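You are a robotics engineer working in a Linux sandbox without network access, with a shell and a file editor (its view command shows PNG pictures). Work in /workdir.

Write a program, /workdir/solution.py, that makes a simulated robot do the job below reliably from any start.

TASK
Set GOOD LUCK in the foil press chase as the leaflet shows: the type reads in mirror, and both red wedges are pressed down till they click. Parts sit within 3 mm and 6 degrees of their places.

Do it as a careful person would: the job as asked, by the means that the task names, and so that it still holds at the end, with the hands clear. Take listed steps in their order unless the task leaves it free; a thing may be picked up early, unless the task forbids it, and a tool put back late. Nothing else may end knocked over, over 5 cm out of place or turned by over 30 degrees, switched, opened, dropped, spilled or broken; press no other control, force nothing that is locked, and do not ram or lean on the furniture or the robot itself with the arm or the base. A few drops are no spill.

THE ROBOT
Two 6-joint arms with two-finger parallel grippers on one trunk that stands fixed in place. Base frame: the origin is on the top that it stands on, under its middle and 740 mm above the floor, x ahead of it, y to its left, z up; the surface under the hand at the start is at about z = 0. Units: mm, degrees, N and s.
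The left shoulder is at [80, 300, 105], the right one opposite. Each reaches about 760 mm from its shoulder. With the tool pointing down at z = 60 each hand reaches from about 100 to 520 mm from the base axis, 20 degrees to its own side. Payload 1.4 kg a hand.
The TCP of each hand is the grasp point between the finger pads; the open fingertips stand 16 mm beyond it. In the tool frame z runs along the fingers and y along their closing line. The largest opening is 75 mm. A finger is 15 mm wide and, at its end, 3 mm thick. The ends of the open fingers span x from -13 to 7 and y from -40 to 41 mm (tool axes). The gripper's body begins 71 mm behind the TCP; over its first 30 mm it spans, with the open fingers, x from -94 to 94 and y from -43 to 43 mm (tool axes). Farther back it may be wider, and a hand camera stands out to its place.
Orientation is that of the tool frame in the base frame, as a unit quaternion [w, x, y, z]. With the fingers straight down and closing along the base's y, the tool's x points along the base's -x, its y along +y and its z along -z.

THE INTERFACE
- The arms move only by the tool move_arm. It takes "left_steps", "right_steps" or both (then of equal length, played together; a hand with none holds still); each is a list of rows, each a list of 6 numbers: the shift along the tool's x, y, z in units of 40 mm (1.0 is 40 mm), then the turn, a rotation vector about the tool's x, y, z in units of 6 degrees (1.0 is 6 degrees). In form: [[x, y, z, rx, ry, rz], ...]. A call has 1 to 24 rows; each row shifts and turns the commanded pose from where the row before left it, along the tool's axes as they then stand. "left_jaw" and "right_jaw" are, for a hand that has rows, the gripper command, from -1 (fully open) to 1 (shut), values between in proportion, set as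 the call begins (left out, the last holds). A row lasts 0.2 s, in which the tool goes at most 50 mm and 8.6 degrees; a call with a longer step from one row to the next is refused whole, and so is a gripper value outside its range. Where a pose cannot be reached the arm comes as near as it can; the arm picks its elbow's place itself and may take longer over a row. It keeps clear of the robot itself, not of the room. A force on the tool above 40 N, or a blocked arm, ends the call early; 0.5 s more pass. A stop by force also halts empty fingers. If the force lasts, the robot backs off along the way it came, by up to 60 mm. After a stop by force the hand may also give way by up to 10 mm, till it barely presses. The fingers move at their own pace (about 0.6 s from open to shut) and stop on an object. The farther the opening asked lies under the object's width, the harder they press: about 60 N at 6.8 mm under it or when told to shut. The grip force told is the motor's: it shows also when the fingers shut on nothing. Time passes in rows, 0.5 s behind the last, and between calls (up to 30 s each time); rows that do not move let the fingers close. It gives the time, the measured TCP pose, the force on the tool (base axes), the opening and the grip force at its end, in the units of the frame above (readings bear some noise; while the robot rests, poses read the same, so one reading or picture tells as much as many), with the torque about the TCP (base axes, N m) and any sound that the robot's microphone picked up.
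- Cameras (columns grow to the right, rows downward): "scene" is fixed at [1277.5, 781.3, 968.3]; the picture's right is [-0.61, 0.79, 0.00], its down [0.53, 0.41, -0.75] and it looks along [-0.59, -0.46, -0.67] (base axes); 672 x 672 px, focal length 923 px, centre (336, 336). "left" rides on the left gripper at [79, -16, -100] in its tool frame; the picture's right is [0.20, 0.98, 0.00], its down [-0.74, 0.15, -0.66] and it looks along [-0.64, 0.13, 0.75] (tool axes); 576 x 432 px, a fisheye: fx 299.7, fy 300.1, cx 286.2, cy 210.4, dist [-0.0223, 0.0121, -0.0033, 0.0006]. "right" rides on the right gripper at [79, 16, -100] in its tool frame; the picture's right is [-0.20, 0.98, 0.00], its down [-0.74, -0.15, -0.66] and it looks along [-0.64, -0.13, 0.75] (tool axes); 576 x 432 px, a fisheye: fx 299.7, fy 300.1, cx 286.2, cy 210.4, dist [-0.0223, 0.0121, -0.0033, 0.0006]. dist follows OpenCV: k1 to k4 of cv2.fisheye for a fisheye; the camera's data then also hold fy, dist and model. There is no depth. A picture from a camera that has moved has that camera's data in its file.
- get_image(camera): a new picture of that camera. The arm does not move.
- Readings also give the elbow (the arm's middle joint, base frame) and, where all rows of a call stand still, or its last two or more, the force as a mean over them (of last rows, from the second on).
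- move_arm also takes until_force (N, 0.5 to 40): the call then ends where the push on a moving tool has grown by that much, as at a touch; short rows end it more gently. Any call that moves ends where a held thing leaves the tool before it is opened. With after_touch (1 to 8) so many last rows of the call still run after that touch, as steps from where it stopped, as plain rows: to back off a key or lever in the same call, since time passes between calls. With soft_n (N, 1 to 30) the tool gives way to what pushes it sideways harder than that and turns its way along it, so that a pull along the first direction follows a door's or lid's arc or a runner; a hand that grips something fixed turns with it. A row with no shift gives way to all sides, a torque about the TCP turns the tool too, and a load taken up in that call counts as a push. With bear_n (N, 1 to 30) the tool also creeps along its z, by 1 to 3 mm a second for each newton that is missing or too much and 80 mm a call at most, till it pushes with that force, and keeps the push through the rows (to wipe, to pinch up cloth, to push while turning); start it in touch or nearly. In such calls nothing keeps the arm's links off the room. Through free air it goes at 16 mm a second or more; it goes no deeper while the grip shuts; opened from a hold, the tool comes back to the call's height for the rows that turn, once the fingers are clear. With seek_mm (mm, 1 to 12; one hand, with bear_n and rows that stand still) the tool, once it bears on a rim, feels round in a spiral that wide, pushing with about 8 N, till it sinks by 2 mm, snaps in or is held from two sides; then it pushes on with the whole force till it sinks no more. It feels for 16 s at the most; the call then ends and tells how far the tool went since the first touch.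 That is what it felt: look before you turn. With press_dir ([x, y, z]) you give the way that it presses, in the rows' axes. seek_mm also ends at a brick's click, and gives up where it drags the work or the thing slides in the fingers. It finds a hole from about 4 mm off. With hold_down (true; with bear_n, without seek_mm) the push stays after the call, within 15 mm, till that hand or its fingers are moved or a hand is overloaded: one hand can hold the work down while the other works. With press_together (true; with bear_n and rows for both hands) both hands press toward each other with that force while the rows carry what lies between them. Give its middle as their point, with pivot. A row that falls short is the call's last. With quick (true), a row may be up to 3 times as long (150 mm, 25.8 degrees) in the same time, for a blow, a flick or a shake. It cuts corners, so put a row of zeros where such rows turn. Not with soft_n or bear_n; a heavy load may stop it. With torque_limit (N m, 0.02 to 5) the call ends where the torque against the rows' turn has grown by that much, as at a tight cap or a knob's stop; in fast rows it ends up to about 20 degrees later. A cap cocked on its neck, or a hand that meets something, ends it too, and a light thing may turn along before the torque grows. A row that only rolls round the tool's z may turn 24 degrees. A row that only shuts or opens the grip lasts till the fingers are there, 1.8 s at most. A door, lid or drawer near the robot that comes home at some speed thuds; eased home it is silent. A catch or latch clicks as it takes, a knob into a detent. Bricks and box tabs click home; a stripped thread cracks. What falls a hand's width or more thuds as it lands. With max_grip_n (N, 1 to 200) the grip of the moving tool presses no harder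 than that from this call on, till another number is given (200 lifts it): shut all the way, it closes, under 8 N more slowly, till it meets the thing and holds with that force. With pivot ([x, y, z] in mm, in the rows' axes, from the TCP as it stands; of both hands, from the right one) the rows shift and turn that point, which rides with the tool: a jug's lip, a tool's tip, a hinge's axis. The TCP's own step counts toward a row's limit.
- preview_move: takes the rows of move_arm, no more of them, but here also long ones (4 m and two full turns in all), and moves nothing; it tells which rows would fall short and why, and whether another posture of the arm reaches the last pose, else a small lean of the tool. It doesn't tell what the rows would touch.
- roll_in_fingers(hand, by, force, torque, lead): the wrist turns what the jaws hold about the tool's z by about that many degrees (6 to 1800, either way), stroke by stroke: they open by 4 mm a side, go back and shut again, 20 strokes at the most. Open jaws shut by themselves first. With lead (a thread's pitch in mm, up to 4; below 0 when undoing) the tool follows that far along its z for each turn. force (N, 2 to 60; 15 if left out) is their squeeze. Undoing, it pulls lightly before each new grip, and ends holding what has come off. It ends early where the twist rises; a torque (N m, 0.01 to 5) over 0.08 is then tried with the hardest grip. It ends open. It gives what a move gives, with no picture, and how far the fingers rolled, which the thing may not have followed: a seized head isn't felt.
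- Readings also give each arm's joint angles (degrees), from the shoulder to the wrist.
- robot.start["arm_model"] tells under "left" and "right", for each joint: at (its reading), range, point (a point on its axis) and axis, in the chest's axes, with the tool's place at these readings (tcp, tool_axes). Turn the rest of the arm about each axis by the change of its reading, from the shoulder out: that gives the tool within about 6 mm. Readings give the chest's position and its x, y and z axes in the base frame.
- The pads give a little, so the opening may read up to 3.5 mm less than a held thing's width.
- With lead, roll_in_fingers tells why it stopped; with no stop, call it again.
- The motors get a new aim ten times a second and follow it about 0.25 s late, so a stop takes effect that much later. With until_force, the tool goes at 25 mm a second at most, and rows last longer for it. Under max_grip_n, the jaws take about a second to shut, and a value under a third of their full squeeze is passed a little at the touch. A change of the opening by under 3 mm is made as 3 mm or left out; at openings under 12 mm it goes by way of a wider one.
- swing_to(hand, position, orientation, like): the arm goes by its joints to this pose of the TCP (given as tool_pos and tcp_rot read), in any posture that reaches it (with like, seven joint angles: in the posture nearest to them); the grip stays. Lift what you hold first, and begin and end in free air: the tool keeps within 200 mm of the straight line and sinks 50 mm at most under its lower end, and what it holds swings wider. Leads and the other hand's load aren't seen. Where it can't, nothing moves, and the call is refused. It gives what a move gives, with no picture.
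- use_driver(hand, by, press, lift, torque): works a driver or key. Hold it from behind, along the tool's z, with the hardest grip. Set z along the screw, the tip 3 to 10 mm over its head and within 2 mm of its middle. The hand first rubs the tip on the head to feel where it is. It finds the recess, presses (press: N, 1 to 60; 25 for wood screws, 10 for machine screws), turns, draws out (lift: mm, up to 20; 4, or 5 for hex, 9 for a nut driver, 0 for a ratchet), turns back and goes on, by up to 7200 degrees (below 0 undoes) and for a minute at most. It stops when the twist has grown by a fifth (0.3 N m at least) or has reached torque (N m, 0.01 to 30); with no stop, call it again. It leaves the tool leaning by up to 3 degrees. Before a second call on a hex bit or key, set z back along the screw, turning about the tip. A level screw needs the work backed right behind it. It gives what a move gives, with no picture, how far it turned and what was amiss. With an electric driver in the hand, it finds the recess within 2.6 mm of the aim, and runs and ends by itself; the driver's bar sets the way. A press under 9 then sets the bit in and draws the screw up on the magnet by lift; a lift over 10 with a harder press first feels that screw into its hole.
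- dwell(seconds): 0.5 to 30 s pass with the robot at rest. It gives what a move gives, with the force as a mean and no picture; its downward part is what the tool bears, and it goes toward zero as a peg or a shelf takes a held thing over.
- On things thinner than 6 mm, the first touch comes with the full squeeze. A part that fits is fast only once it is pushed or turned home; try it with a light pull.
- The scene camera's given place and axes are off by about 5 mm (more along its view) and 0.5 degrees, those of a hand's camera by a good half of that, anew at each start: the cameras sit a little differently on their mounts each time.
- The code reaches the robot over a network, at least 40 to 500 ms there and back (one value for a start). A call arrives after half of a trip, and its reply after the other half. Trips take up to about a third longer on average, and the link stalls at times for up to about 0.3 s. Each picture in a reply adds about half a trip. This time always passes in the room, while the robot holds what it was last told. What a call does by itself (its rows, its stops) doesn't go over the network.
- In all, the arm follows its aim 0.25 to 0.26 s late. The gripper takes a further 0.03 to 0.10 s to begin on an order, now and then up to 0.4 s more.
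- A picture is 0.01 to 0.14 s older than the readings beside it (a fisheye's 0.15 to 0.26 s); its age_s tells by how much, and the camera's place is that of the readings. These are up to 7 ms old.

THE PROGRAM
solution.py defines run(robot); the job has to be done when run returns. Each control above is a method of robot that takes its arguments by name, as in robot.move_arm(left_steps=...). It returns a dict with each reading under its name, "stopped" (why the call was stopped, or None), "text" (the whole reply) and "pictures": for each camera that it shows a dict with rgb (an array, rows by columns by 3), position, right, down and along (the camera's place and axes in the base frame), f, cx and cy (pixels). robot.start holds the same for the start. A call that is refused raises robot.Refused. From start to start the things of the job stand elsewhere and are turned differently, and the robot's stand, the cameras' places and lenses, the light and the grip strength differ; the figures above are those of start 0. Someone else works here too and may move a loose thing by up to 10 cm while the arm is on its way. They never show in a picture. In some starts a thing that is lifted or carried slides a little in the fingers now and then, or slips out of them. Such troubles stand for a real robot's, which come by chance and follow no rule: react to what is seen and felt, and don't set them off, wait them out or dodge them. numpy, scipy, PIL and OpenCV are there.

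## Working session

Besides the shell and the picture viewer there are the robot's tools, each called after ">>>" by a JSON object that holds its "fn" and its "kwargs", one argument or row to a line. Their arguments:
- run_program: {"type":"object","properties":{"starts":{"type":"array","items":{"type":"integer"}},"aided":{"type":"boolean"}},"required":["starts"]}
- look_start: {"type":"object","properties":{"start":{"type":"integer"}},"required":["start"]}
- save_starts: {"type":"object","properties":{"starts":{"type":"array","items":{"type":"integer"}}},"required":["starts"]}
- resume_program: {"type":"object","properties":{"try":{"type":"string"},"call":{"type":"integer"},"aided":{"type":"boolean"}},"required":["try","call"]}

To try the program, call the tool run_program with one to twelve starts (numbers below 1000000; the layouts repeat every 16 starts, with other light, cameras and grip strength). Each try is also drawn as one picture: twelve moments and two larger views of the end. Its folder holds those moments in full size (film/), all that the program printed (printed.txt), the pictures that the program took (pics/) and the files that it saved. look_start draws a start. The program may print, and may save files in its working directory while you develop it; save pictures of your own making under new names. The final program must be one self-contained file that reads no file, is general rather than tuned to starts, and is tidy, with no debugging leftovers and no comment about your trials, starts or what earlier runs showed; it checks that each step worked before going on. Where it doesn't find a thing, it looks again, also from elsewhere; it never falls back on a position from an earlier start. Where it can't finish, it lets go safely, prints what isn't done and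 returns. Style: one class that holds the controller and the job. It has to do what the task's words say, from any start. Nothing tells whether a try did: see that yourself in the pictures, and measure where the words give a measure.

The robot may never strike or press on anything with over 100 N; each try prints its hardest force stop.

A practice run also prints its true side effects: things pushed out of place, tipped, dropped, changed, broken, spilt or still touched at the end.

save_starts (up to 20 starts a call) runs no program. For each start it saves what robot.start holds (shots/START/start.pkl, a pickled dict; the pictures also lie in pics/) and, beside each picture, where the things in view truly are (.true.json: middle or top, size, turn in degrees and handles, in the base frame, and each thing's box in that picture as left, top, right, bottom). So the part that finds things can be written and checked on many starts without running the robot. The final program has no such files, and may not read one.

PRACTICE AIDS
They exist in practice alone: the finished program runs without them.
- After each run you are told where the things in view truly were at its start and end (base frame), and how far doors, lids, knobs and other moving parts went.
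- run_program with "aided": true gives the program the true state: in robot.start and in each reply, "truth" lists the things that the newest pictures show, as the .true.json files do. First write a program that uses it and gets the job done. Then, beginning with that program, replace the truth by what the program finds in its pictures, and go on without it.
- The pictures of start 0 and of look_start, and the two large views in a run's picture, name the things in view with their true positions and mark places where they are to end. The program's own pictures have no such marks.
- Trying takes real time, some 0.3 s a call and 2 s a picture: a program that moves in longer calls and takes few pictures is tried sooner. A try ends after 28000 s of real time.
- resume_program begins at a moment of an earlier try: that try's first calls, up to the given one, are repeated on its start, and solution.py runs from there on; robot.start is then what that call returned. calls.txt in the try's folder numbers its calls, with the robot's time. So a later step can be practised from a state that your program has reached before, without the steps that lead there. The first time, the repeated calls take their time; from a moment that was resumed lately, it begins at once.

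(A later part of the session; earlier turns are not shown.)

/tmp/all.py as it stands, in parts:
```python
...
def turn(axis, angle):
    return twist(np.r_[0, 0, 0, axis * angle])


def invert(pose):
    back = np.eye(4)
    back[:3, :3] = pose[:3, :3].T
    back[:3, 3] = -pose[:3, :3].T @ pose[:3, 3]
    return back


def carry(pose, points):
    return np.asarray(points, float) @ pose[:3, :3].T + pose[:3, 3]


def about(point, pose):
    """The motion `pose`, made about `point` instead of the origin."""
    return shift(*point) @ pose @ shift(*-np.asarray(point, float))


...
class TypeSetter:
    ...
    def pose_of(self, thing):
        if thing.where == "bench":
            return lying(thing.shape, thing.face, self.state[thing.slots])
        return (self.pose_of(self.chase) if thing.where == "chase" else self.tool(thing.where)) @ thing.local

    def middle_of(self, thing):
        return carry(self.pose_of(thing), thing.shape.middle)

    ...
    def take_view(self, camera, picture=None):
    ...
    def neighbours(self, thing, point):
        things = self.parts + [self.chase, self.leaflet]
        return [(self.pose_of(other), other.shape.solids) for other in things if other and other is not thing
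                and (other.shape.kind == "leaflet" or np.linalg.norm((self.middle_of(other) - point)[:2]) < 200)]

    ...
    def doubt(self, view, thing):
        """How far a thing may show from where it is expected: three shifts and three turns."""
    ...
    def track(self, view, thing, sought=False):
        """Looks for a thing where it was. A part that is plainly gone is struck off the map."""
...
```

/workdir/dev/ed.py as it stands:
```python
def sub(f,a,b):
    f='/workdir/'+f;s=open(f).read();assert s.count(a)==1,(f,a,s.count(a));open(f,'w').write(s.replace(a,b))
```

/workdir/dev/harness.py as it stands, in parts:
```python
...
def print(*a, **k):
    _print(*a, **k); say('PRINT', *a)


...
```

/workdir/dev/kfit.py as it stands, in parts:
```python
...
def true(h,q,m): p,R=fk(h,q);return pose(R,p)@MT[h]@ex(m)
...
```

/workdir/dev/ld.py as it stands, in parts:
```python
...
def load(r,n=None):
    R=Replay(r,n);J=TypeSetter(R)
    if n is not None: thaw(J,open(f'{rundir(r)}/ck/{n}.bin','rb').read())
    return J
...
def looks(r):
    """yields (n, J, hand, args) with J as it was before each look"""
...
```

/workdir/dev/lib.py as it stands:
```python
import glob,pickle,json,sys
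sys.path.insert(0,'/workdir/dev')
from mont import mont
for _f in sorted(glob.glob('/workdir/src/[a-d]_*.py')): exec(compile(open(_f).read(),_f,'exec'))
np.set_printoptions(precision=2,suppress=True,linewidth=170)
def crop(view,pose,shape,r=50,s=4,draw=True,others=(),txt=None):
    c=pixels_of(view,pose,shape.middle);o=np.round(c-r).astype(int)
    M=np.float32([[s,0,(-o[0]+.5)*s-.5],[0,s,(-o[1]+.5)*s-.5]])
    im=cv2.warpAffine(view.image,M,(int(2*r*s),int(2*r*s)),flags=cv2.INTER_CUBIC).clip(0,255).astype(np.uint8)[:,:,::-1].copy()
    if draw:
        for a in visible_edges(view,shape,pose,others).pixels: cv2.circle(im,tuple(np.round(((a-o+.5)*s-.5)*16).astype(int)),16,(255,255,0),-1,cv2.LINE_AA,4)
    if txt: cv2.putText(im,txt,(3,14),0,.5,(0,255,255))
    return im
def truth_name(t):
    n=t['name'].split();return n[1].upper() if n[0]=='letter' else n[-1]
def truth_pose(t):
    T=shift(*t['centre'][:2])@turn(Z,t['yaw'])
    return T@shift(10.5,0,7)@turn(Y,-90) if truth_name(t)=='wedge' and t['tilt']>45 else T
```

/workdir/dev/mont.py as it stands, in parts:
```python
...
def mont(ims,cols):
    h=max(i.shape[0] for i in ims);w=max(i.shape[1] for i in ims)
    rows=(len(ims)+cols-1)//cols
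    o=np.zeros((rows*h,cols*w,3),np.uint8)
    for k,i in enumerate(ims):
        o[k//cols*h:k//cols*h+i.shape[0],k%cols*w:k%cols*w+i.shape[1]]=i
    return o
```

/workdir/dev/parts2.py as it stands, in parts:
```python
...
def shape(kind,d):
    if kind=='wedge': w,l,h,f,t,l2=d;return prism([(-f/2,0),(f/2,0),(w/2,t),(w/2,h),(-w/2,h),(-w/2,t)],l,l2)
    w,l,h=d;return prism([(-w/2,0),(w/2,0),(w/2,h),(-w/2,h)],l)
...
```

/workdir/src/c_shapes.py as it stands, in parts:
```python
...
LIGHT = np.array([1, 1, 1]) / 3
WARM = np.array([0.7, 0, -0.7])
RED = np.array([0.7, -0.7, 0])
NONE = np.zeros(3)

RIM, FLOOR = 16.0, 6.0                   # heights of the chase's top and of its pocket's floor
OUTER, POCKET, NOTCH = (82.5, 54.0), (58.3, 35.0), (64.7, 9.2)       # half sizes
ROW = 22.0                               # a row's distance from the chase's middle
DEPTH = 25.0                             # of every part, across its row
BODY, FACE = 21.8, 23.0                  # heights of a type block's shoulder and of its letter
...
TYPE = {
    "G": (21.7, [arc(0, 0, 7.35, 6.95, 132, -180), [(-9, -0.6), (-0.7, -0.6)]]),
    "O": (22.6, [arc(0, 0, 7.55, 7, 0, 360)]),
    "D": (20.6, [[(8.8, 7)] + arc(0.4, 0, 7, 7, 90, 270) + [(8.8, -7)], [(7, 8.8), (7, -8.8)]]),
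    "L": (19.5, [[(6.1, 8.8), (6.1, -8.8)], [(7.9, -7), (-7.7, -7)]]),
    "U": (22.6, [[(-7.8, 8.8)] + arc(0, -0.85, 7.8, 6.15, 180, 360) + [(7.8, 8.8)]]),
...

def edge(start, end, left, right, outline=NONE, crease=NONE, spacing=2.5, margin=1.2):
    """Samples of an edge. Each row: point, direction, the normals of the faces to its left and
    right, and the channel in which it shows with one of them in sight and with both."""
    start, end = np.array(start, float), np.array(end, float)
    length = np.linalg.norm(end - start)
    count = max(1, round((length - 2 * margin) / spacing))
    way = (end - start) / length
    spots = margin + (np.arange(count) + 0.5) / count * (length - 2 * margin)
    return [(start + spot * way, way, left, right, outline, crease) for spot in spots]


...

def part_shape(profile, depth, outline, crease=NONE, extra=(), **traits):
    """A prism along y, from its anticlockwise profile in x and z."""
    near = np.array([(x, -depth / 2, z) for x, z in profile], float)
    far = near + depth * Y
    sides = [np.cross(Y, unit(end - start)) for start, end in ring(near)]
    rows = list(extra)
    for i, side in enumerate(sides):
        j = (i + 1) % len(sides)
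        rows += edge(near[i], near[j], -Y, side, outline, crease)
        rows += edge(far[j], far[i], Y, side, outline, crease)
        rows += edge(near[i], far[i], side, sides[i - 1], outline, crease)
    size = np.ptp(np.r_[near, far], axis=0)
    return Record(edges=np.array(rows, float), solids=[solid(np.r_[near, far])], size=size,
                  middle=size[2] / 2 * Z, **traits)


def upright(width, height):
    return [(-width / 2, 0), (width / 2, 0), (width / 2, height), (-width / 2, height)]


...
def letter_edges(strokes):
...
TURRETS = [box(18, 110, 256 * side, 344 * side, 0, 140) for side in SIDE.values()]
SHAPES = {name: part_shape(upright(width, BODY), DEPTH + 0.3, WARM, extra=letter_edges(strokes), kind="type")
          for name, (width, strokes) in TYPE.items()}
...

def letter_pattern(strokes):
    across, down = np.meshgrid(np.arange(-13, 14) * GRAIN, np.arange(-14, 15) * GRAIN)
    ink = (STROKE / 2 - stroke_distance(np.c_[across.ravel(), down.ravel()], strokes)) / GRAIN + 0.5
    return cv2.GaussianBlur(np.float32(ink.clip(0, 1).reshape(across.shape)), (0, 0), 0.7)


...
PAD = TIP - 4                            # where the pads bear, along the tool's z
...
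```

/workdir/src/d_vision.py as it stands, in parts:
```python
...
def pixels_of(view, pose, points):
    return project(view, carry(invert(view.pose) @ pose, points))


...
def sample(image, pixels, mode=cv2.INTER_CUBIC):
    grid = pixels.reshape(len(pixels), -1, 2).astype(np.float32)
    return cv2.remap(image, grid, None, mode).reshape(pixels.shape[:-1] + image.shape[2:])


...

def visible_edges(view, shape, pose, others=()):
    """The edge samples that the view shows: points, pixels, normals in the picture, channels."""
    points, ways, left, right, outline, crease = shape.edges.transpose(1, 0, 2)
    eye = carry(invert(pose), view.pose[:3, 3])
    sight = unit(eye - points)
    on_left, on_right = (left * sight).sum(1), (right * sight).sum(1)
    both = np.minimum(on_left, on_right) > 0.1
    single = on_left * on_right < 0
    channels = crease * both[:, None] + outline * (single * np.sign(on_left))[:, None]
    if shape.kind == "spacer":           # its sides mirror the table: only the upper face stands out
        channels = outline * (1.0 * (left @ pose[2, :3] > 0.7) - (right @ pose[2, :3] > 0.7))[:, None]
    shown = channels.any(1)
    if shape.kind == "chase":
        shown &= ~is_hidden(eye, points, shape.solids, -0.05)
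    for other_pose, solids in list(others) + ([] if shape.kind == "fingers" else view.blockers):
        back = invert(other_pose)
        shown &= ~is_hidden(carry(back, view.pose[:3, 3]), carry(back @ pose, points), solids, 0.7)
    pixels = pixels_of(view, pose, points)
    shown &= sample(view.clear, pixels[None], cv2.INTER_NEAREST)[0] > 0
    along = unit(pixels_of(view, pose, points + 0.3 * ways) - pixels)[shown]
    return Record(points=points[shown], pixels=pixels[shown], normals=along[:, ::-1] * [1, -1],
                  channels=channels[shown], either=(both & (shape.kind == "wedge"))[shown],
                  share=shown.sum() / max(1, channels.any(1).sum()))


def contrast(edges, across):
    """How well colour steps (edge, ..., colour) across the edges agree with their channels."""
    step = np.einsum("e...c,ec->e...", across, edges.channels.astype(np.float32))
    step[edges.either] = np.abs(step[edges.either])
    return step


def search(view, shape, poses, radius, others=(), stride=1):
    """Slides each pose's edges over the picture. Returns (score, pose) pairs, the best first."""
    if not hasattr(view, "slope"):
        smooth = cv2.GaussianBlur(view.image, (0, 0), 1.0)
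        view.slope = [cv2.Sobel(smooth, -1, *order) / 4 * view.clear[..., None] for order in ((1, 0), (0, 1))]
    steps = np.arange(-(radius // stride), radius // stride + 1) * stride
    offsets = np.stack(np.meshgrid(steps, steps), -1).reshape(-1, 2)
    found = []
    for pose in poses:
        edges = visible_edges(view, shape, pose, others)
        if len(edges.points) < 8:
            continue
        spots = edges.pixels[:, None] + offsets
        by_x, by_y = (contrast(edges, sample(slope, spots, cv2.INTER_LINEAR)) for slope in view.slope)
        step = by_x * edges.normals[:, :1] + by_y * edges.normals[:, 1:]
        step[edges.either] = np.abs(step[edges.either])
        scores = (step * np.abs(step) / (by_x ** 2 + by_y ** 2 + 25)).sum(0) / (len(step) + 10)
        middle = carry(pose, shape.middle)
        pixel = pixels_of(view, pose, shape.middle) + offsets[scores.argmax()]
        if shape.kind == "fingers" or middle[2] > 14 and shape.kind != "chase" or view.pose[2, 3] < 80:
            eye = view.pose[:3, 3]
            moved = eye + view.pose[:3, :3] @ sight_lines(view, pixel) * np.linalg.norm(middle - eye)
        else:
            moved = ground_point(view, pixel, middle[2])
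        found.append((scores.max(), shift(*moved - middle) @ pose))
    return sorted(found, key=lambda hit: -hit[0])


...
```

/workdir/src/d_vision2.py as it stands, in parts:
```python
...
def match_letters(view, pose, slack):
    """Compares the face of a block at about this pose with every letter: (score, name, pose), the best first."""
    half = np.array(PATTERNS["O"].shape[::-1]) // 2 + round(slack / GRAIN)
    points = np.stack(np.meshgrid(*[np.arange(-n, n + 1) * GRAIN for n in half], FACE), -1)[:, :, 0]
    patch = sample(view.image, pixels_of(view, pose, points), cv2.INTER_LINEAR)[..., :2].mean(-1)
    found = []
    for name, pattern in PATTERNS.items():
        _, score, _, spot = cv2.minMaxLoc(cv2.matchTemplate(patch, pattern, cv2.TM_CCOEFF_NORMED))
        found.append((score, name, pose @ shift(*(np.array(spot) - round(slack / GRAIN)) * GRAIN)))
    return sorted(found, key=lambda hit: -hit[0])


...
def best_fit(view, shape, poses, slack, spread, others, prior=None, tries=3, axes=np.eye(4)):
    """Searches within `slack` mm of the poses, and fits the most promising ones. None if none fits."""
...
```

View /workdir/dev/m0.png

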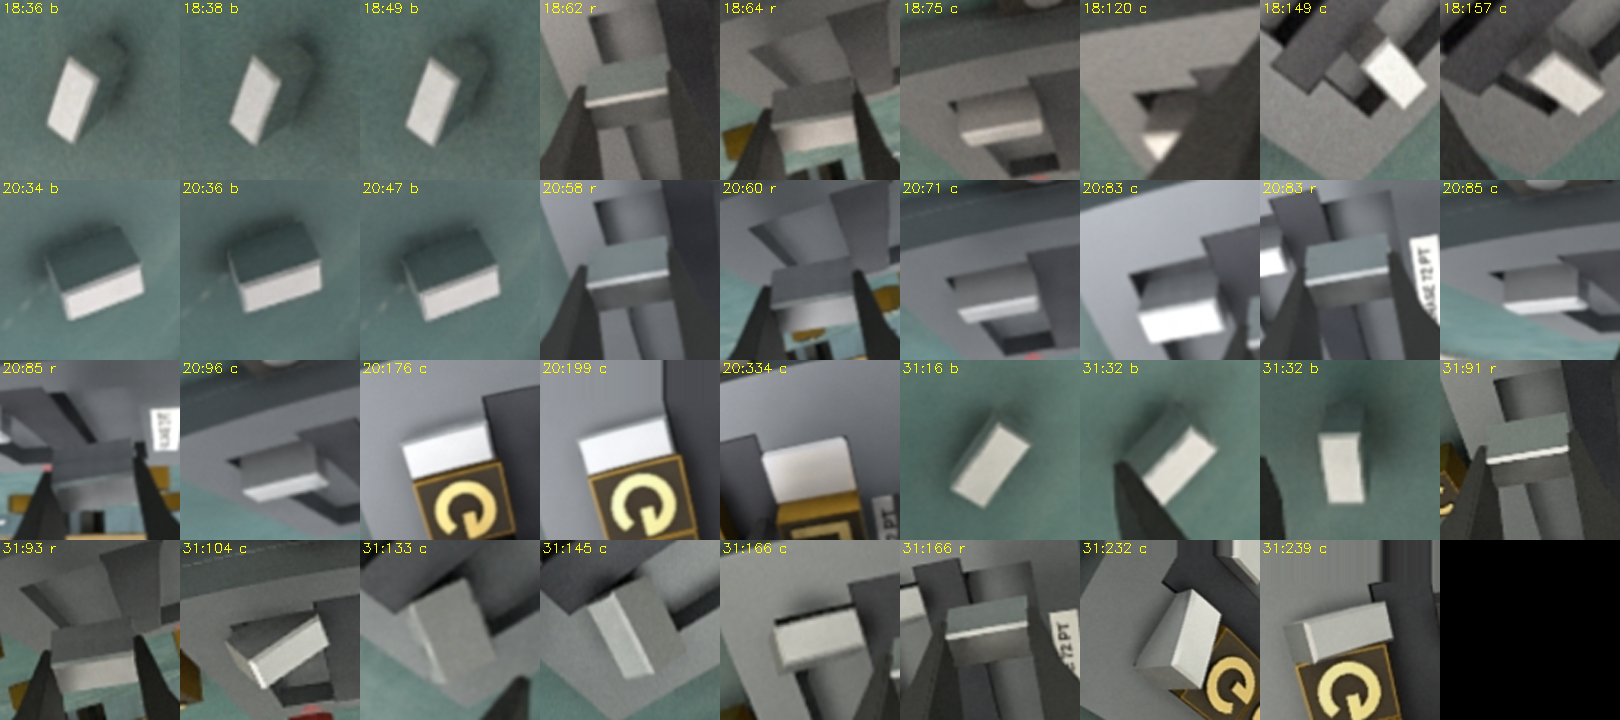

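```bash
cd /workdir && python - <<'E'
exec(open('dev/ed.py').read())
# edges of any colour
sub('src/c_shapes.py','''NONE = np.zeros(3)
''','''NONE = np.zeros(3)
ANY = np.full(3, 9.0)                    # stands for a step of any colour
GOLD = np.array([1, 0, -0.6])
''')
sub('src/c_shapes.py','''def part_shape(profile, depth, outline, crease=NONE, extra=(), **traits):''','''def part_shape(profile, depth, outline, crease=NONE, extra=(), **traits):''')
sub('src/c_shapes.py','''    count = max(1, round((length - 2 * margin) / spacing))
''','''    count = int(np.clip(round((length - 2 * margin) / spacing), 1, most))
''')
sub('src/c_shapes.py','''outline=NONE, crease=NONE, spacing=2.5, margin=1.2):''','''outline=NONE, crease=NONE, spacing=2.5, margin=1.2, most=99):''')
sub('src/c_shapes.py','''def part_shape(profile, depth, outline, crease=NONE, extra=(), **traits):''','''def part_shape(kind, profile, depth, outline, crease=NONE, extra=(), spacing=2.5):''')
sub('src/c_shapes.py','''        rows += edge(near[i], near[j], -Y, side, outline, crease)
        rows += edge(far[j], far[i], Y, side, outline, crease)
        rows += edge(near[i], far[i], side, sides[i - 1], outline, crease)
''','''        for line in ((near[i], near[j], -Y, side), (far[j], far[i], Y, side), (near[i], far[i], side, sides[i - 1])):
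            rows += edge(*line, outline, crease, spacing, most=16)
''')
sub('src/c_shapes.py','middle=size[2] / 2 * Z, **traits)','middle=size[2] / 2 * Z, kind=kind)')
s=open('src/c_shapes.py').read()
a=s.index('SHAPES = {name');b=s.index('\n\ndef letter_pattern')
s=s[:a]+'''SHAPES = {name: part_shape("type", upright(width, BODY), DEPTH + 0.3, WARM, extra=letter_edges(strokes))
          for name, (width, strokes) in TYPE.items()}
SHAPES["block"] = part_shape("type", upright(22, BODY), DEPTH, WARM)
SHAPES["spacer"] = part_shape("spacer", upright(12, 19), DEPTH, ANY, ANY, spacing=2)
SHAPES["bar"] = part_shape("bar", upright(129, 10), 18, RED - LIGHT, spacing=1.5)
SHAPES["wedge"] = part_shape("wedge", [(-4.4, 0), (4.4, 0), (7, 7), (7, 21), (-7, 21), (-7, 7)], DEPTH, RED, ANY)
'''+s[b:]
open('src/c_shapes.py','w').write(s)
sub('src/d_vision.py','''    if shape.kind == "spacer":           # its sides mirror the table: only the upper face stands out
        channels = outline * (1.0 * (left @ pose[2, :3] > 0.7) - (right @ pose[2, :3] > 0.7))[:, None]
''','''    if shape.kind == "spacer":           # its top is bright unless it mirrors the gripper; its sides barely show
        top = 1.0 * (left @ pose[2, :3] > 0.7) - (right @ pose[2, :3] > 0.7)
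        channels = np.where(((top != 0) & (both | ~is_shaded(view, pose, shape)))[:, None], top[:, None] * LIGHT,
                            channels * is_shaded(view, pose, shape))
''')
sub('src/d_vision.py','''def visible_edges(''','''def is_shaded(view, pose, shape):
    """Whether a part is close under the camera's own gripper."""
    x, y, z = carry(invert(view.blockers[-1][0]) @ pose, shape.middle)
    return np.bool(view.bend is not None and -90 < x < 25 and abs(y) < 45 and z < 90)


def visible_edges(''')
sub('src/d_vision.py','''channels=channels[shown], either=(both & (shape.kind == "wedge"))[shown],''','''channels=channels[shown], either=np.abs(channels[shown, 0]) == ANY[0],''')
sub('src/d_vision.py','''    step[edges.either] = np.abs(step[edges.either])
    return step
''','''    step[edges.either] = np.sqrt(np.square(across[edges.either]).mean(-1))
    return step
''')
sub('src/d_vision.py','''        by_x, by_y = (contrast(edges, sample(slope, spots, cv2.INTER_LINEAR)) for slope in view.slope)
        step = by_x * edges.normals[:, :1] + by_y * edges.normals[:, 1:]
        step[edges.either] = np.abs(step[edges.either])
        scores = (step * np.abs(step) / (by_x ** 2 + by_y ** 2 + 25)).sum(0) / (len(step) + 10)
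''','''        by_x, by_y = (sample(slope, spots, cv2.INTER_LINEAR) for slope in view.slope)
        x, y = edges.normals.T[..., None, None].astype(np.float32)
        step, skew = contrast(edges, by_x * x + by_y * y), contrast(edges, by_x * y - by_y * x) ** 2
        scores = ((step * np.abs(step) - skew * edges.either[:, None]) / (step ** 2 + skew + 25)).sum(0) / (len(step) + 10)
''')
sub('src/d_vision2.py','''cv2.INTER_LINEAR)[..., :2].mean(-1)''','''cv2.INTER_LINEAR) @ np.float32(GOLD)''')
E
cat > dev/t_sp.py <<'E'
def say(*a,**k): pass
def overlay(*a,**k): pass
name=sys.argv[1];ims=[]
for r in sys.argv[2:]:
    for n,J,hand,a in looks(r):
        ps=[p for p in J.parts if p.name==name and (p.where==hand or np.linalg.norm(J.middle_of(p)-J.tool(hand)[:3,3])<90)]
        if not ps: continue
        v=J.take_view(hand);J.track(v,J.chase)
        for p in ps:
            if p.where=='chase' and n>200: continue
            tool=v.pose@invert(J.mount[hand])
            if p.where==hand:
                if name=='spacer' and len(a)==0: g=p.grip;G=g
                p.local=p.grip=G if name=='spacer' else p.grip
                poses=[tool@about(PAD*Z,turn(Y,x))@p.local for x in range(-12,13,4)]
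                fit=best_fit(v,p.shape,poses,4,(3,.5,1.5,.5,4,.5),(),tool@p.grip,axes=tool)
            elif p.where=='chase':
                pose=J.pose_of(p);fit=best_fit(v,p.shape,[pose],4,(3,1,1,1,1,2),J.neighbours(p,pose[:3,3]),pose,axes=J.pose_of(J.chase))
            else:
                pose=J.pose_of(p);d=J.doubt(v,p)
                fit=best_fit(v,p.shape,[pose],3*d[:3].max()+3,2*d+[2,2,2,.5,.5,3],J.neighbours(p,pose[:3,3]),pose)
            pose=fit.pose if fit else J.pose_of(p);m=carry(pose,p.shape.middle)
            px=pixels_of(v,np.eye(4),m);d=np.linalg.norm(m-v.pose[:3,3])
            s=int((26 if name!='bar' else 70)*300/d);im=cv2.getRectSubPix(v.image.astype(np.uint8)[...,::-1].copy(),(2*s,2*s),tuple(px));im=cv2.resize(im,(200,200),interpolation=cv2.INTER_CUBIC)
            for q in visible_edges(v,p.shape,pose).pixels: cv2.circle(im,tuple(np.round(((q-px)*100/s+99.5)*16).astype(int)),14,(255,255,0) if fit else (0,0,255),-1,cv2.LINE_AA,4)
            cv2.putText(im,f'{r[-2:]}:{n} {p.where[0]} '+(f'q{fit.quality:.2f} s{fit.score:.2f}' if fit else ''),(2,12),0,.42,(0,255,255),1)
            if fit: cv2.putText(im,str(fit.change[[0,1,2,4,5]].round(1)),(2,195),0,.38,(0,255,255),1)
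            ims.append(im)
cv2.imwrite('/workdir/dev/m0.png',mont(ims[:54],9));print(len(ims))
E
dev/py dev/t_sp.py spacer 018_start20 018_start31 018_start18
```

```text
91
```

View /workdir/dev/m0.png

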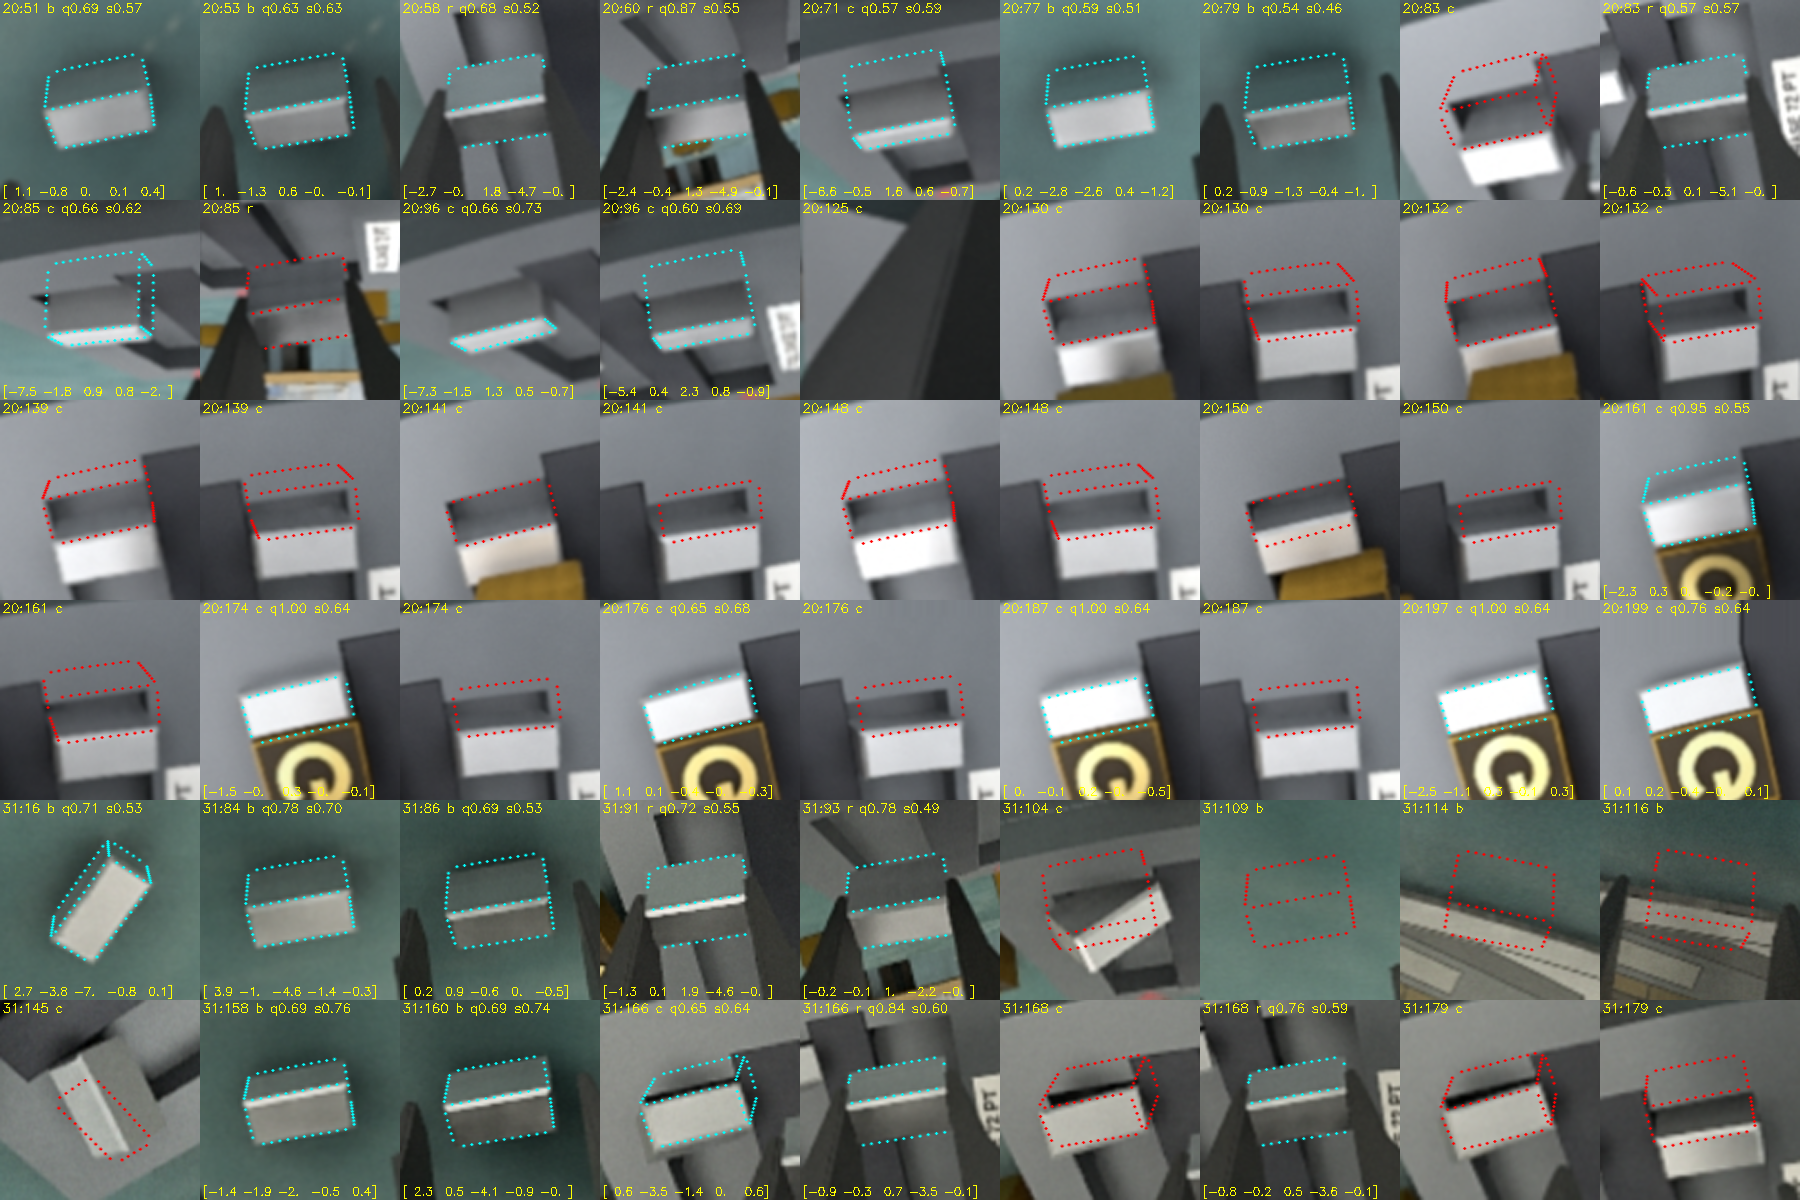

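```bash
cd /workdir && cat > /tmp/a.py <<'E'
def say(*a,**k): pass
def overlay(*a,**k): pass
import copy
cases=[]
for r,ns in (('018_start20',(51,53,58,77,79,83)),('018_start31',(84,86,91,158,160,166)),('018_start18',(55,57,62))):
    for n,J,hand,a in looks(r):
        if n not in ns: continue
        v=J.take_view(hand);J.track(v,J.chase);tool=v.pose@invert(J.mount[hand])
        p=J.held[hand] or a[1]
        cases.append((v,tool,tool@p.grip if p.where==hand else J.pose_of(p),p.where==hand))
for w,h,d in [(12,19,25),(12,18,25),(12,17.5,25),(11.4,18.4,24.6),(11.4,19,24.6),(12,18.4,24.6),(11,18,24.4),(12.5,19,25),(12,20,25),(11.6,19.6,24.6)]:
    S=part_shape("spacer",upright(w,h),d,ANY,ANY,spacing=2);qb=[];qh=[];ch=[]
    for v,tool,pose,held in cases:
        if held:
            f=best_fit(v,S,[tool@about(PAD*Z,turn(Y,x))@invert(tool)@pose for x in range(-8,9,4)],4,(3,.5,1.5,.5,4,.5),(),pose,axes=tool)
            qh.append(f.quality if f else 0)
            if f: ch.append(f.change)
        else:
            f=best_fit(v,S,[pose],8,(6,6,6,1,1,4),(),pose);qb.append(f.quality if f else 0)
    print(w,h,d,np.mean(qb).round(2),np.mean(qh).round(2),np.mean(ch,0).round(1))
E
dev/py /tmp/a.py; python - <<'E'
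import json
t=json.load(open('/workdir/shots/0/pics/000_scene.true.json'))
for x in (t if isinstance(t,list) else t.get('things',t)): 
    if 'spacer' in str(x) or 'bar' in str(x): print(str(x)[:250])
E
```

```text
12 19 25 0.67 0.7 [-1.4 -0.1  1.1  0.  -4.3 -0. ]
12 18 25 0.79 0.84 [-1.5 -0.1  0.8  0.  -2.5 -0. ]
12 17.5 25 0.78 0.85 [-1.2 -0.   0.1  0.  -1.7 -0.1]
11.4 18.4 24.6 0.65 0.86 [-0.4 -0.  -0.4  0.  -3.8 -0. ]
11.4 19 24.6 0.63 0.87 [-0.7 -0.1  0.3  0.  -4.6 -0. ]
12 18.4 24.6 0.68 0.82 [-1.6 -0.1  1.1  0.  -3.2 -0. ]
11 18 24.4 0.6 0.82 [ 0.5  0.1 -1.9  0.  -3.5 -0. ]
12.5 19 25 0.64 0.26 [-0.7 -0.2 -0.2  0.  -4.5 -0.1]
12 20 25 0.62 0.52 [-0.8 -0.1  0.6  0.  -6.4 -0.1]
11.6 19.6 24.6 0.6 0.8 [-1.1 -0.1  1.1  0.  -5.4 -0. ]
{'name': 'line spacing bar', 'centre': [796.0, 248.0, 5.0], 'size': [129.0, 18.0, 10.0], 'yaw': -29.0, 'tilt': 0, 'foot_top_z': [0.0, 10.0], 'box': [186, 509, 287, 557]}
{'name': 'end spacer', 'centre': [299.0, 209.0, 10.0], 'size': [12.0, 25.0, 19.0], 'yaw': 18.0, 'tilt': 0, 'foot_top_z': [0.0, 19.0]}
{'name': 'end spacer', 'centre': [220.0, 56.0, 10.0], 'size': [12.0, 25.0, 19.0], 'yaw': 100.0, 'tilt': 0, 'foot_top_z': [0.0, 19.0], 'box': [371, 249, 378, 263]}
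```

```bash
cd /workdir && python - <<'E'
exec(open('dev/ed.py').read())
sub('src/c_shapes.py','''SHAPES["bar"] =''','''SHAPES["spacer"].edges[:, 0] = (SHAPES["spacer"].edges[:, 0] - 9.5 * Z) * [0.98, 0.99, 0.935] + 9.5 * Z    # bevelled
SHAPES["bar"] =''')
E
sed -i 's/if p.where==.chase. and n>200: continue/if p.where=="chase" and (n>200 or name=="spacer"): continue/' dev/t_sp.py; dev/py dev/t_sp.py bar 018_start16 018_start20 018_start31 018_start18
```

```text
49
```

View /workdir/dev/m0.png

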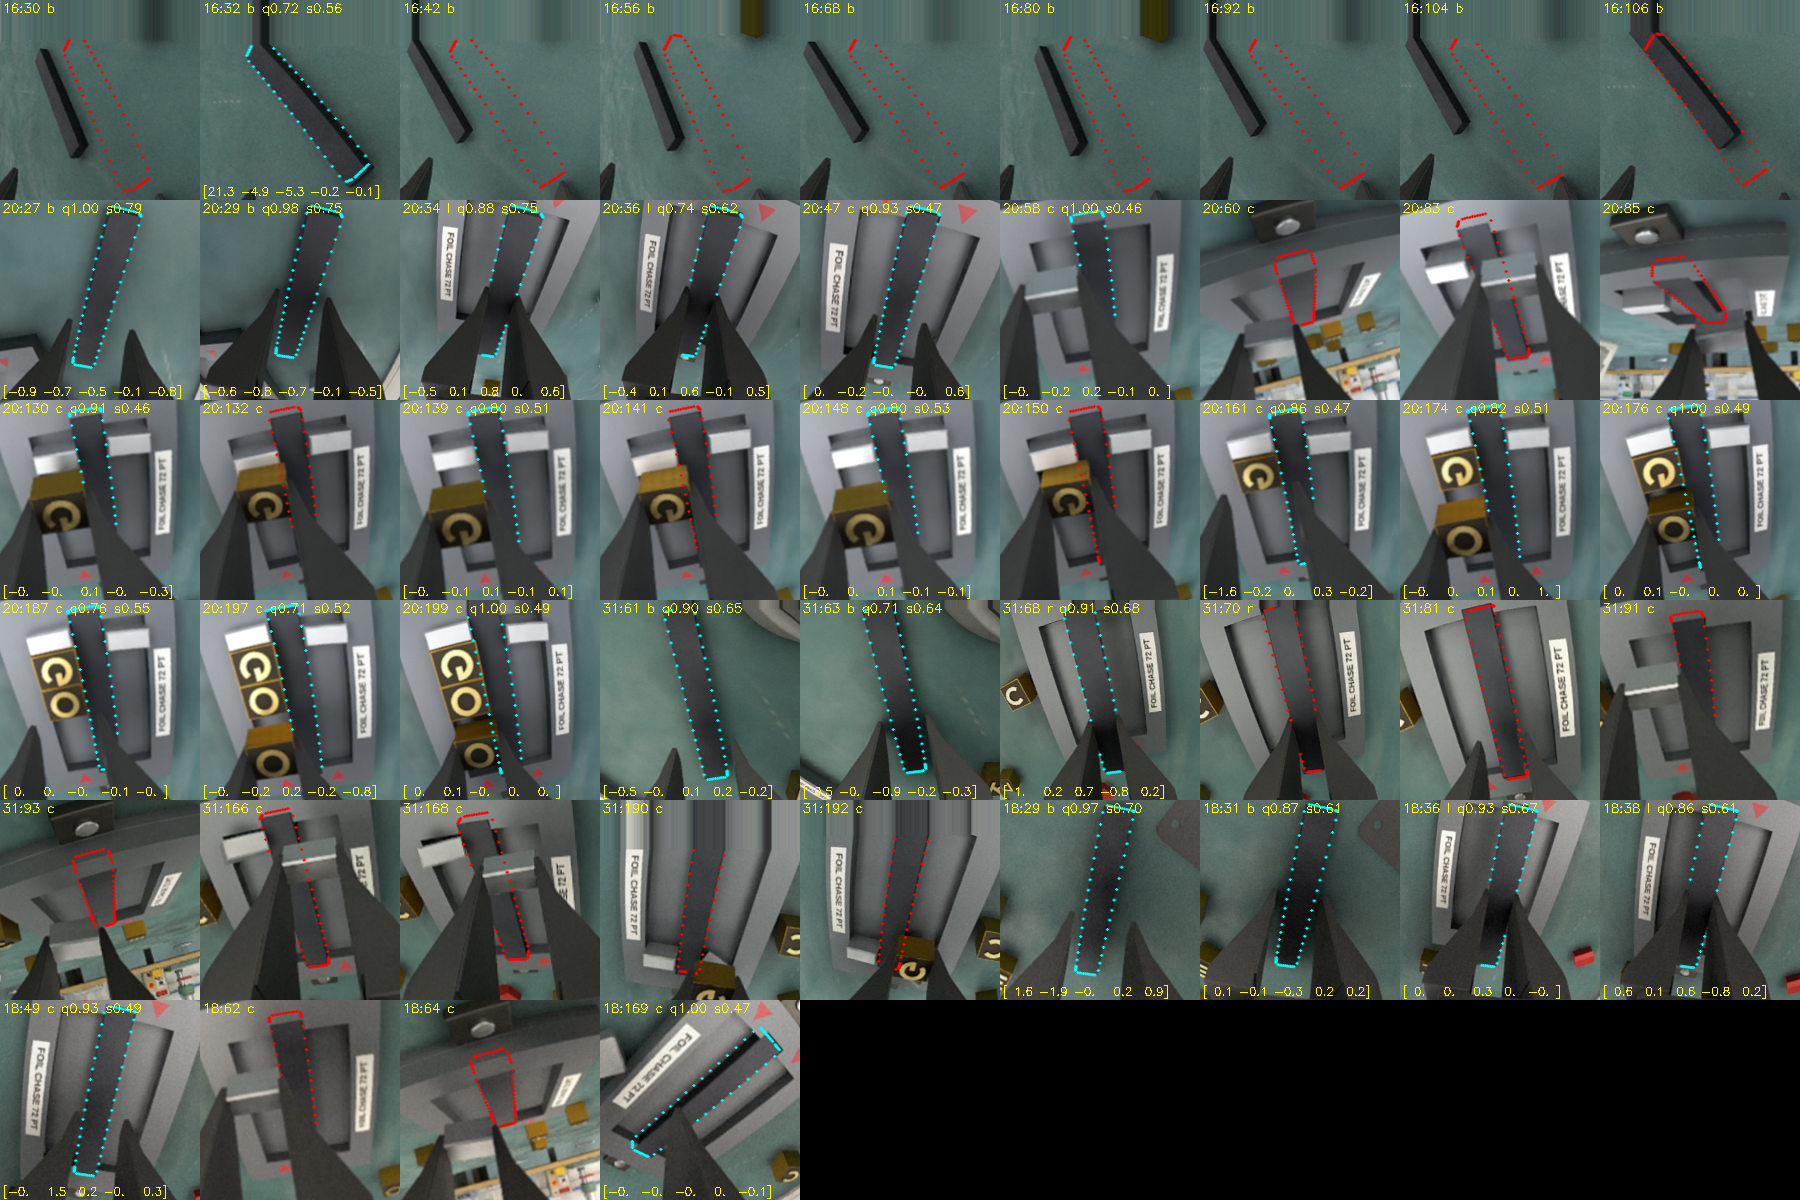

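```bash
cd /workdir && cat dev/t_plan.py dev/t_hard.py
```

```text
from lib import *
import time
exec(''.join(open(f).read() for f in sorted(glob.glob('src/[e-g]_*.py'))))
CH={0:(449,165,180),1:(234,5,-90),2:(282,4,-90),3:(341,-220,-45),4:(286,-1,-90),5:(291,57,-90),6:(295,-198,-90),7:(285,91,-90),8:(286,42,-90),9:(281,6,-90),10:(272,0,-90),11:(407,-115,0),12:(284,0,-90),13:(447,159,180),14:(225,0,-90),15:(278,1,-90)}
def setup(n):
    S=pickle.load(open(f'shots/{n}/start.pkl','rb'))
    class R: start=S
    J=TypeSetter(R);J.outlook=dict(left=1,right=1);J.scanned[:]=True
    J.chase=J.new_thing('chase',CHASE,shift(*CH[n][:2])@turn(Z,CH[n][2]));seen=[]
    for c in ('scene','left','right'):
        for t in json.load(open(f'shots/{n}/pics/000_{c}.true.json'))['things']:
            if t['centre'] in seen: continue
            seen.append(t['centre']);nm=truth_name(t)
            if nm=='leaflet':
                if not J.leaflet: J.leaflet=J.new_thing('leaflet',LEAFLET,shift(*t['centre'][:2])@turn(Z,t['yaw'])@shift(0,-96.5))
            else: J.parts.append(J.new_thing(nm,SHAPES[nm],truth_pose(t)))
    return J
if __name__=='__main__':
  for n in map(int,sys.argv[1:]):
    J=setup(n);out=[];t0=time.time();tot=0
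    for name,seat in seats():
        c=[p for p in J.parts if p.name==name and p.where=='bench']
        if not c: out.append(name+':absent');continue
        p=c[0];s=name+':'
        for k in range(5):
            for skew in (0,15,-15,30,-30,42,-42):
                m=J.plan(p,seat,skew)
                if m: break
            if not m: s+=f'FAIL{J.middle_of(p)[:2].round()}';break
            T=J.pose_of(p)@m.grasp;tot+=1
            s+=f"{m.hand[0]}{np.degrees(np.arcsin(T[2,0])):.0f}"+(f's{skew}' if skew else '')+' '
            if m.seats: break
            J.lay(p,m.goal)
        p.where='chase';p.local=seat;out.append(s)
    print(n,tot,round(time.time()-t0),'| '.join(out),flush=True)
import sys;sys.argv=sys.argv[:1]+sys.argv[1:]
__name__='x';exec(open('/workdir/dev/t_plan.py').read())
for n,name,xy in((2,'spacer',(143,-279)),(3,'wedge',(707,-346)),(0,'bar',(796,248)),(13,'C',(753,182))):
    J=setup(n);p=min(J.parts,key=lambda p:np.linalg.norm(J.middle_of(p)[:2]-xy));G=list_grasps(name)
    print(n,p.name,J.middle_of(p).round(),p.face,J.state[p.slots][2].round(),'leaflet',J.state[J.leaflet.slots].round(),'near',[(o.name,J.middle_of(o)[:2].round()) for o in J.parts if o is not p and np.linalg.norm(J.middle_of(o)-J.middle_of(p))<170])
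    for h in SIDE:
        room=J.room(h,without=p,parked=True);res=[]
        for skew in(0,15,-15,30,-30,42,-42):
            T=skewed(J.pose_of(p)@G.poses[G.on_face[p.face]],skew);Q=joints_to_read(h,T,J.errors(h));Q2=joints_to_read(h,above(T,LIFT),J.errors(h))
            L=np.minimum(leeway(Q),leeway(Q2));ok=np.nonzero(L>0)[0]
            for i in ok[::max(1,len(ok)//60)]:
                B=arm_balls(true_frames(h,Q[i],J.errors(h)),hand_balls(h,40))[1:]
                d=(room.planes[...,:3]@B[:,:3].T+room.planes[...,3:]).max(1)-B[:,3];a=(np.linalg.norm(B[:,None,:3]-room.balls[:,:3],axis=-1)-B[:,3:]-room.balls[:,3])
                res.append((J.clearance_at(h,Q[i],hand_balls(h,40),room).round(1),skew,L[i].round(1),Q[i].round(),'solid',np.unravel_index(d.argmin(),d.shape)[0],int(np.unravel_index(d.argmin(),d.shape)[1]),d.min().round(),'arm',a.min().round(),'lean',np.degrees(np.arcsin(T[i,2,0])).round()))
        print(h,len(res))
        for r in sorted(res,key=lambda r:-r[0])[:4]: print('   ',*r)
```

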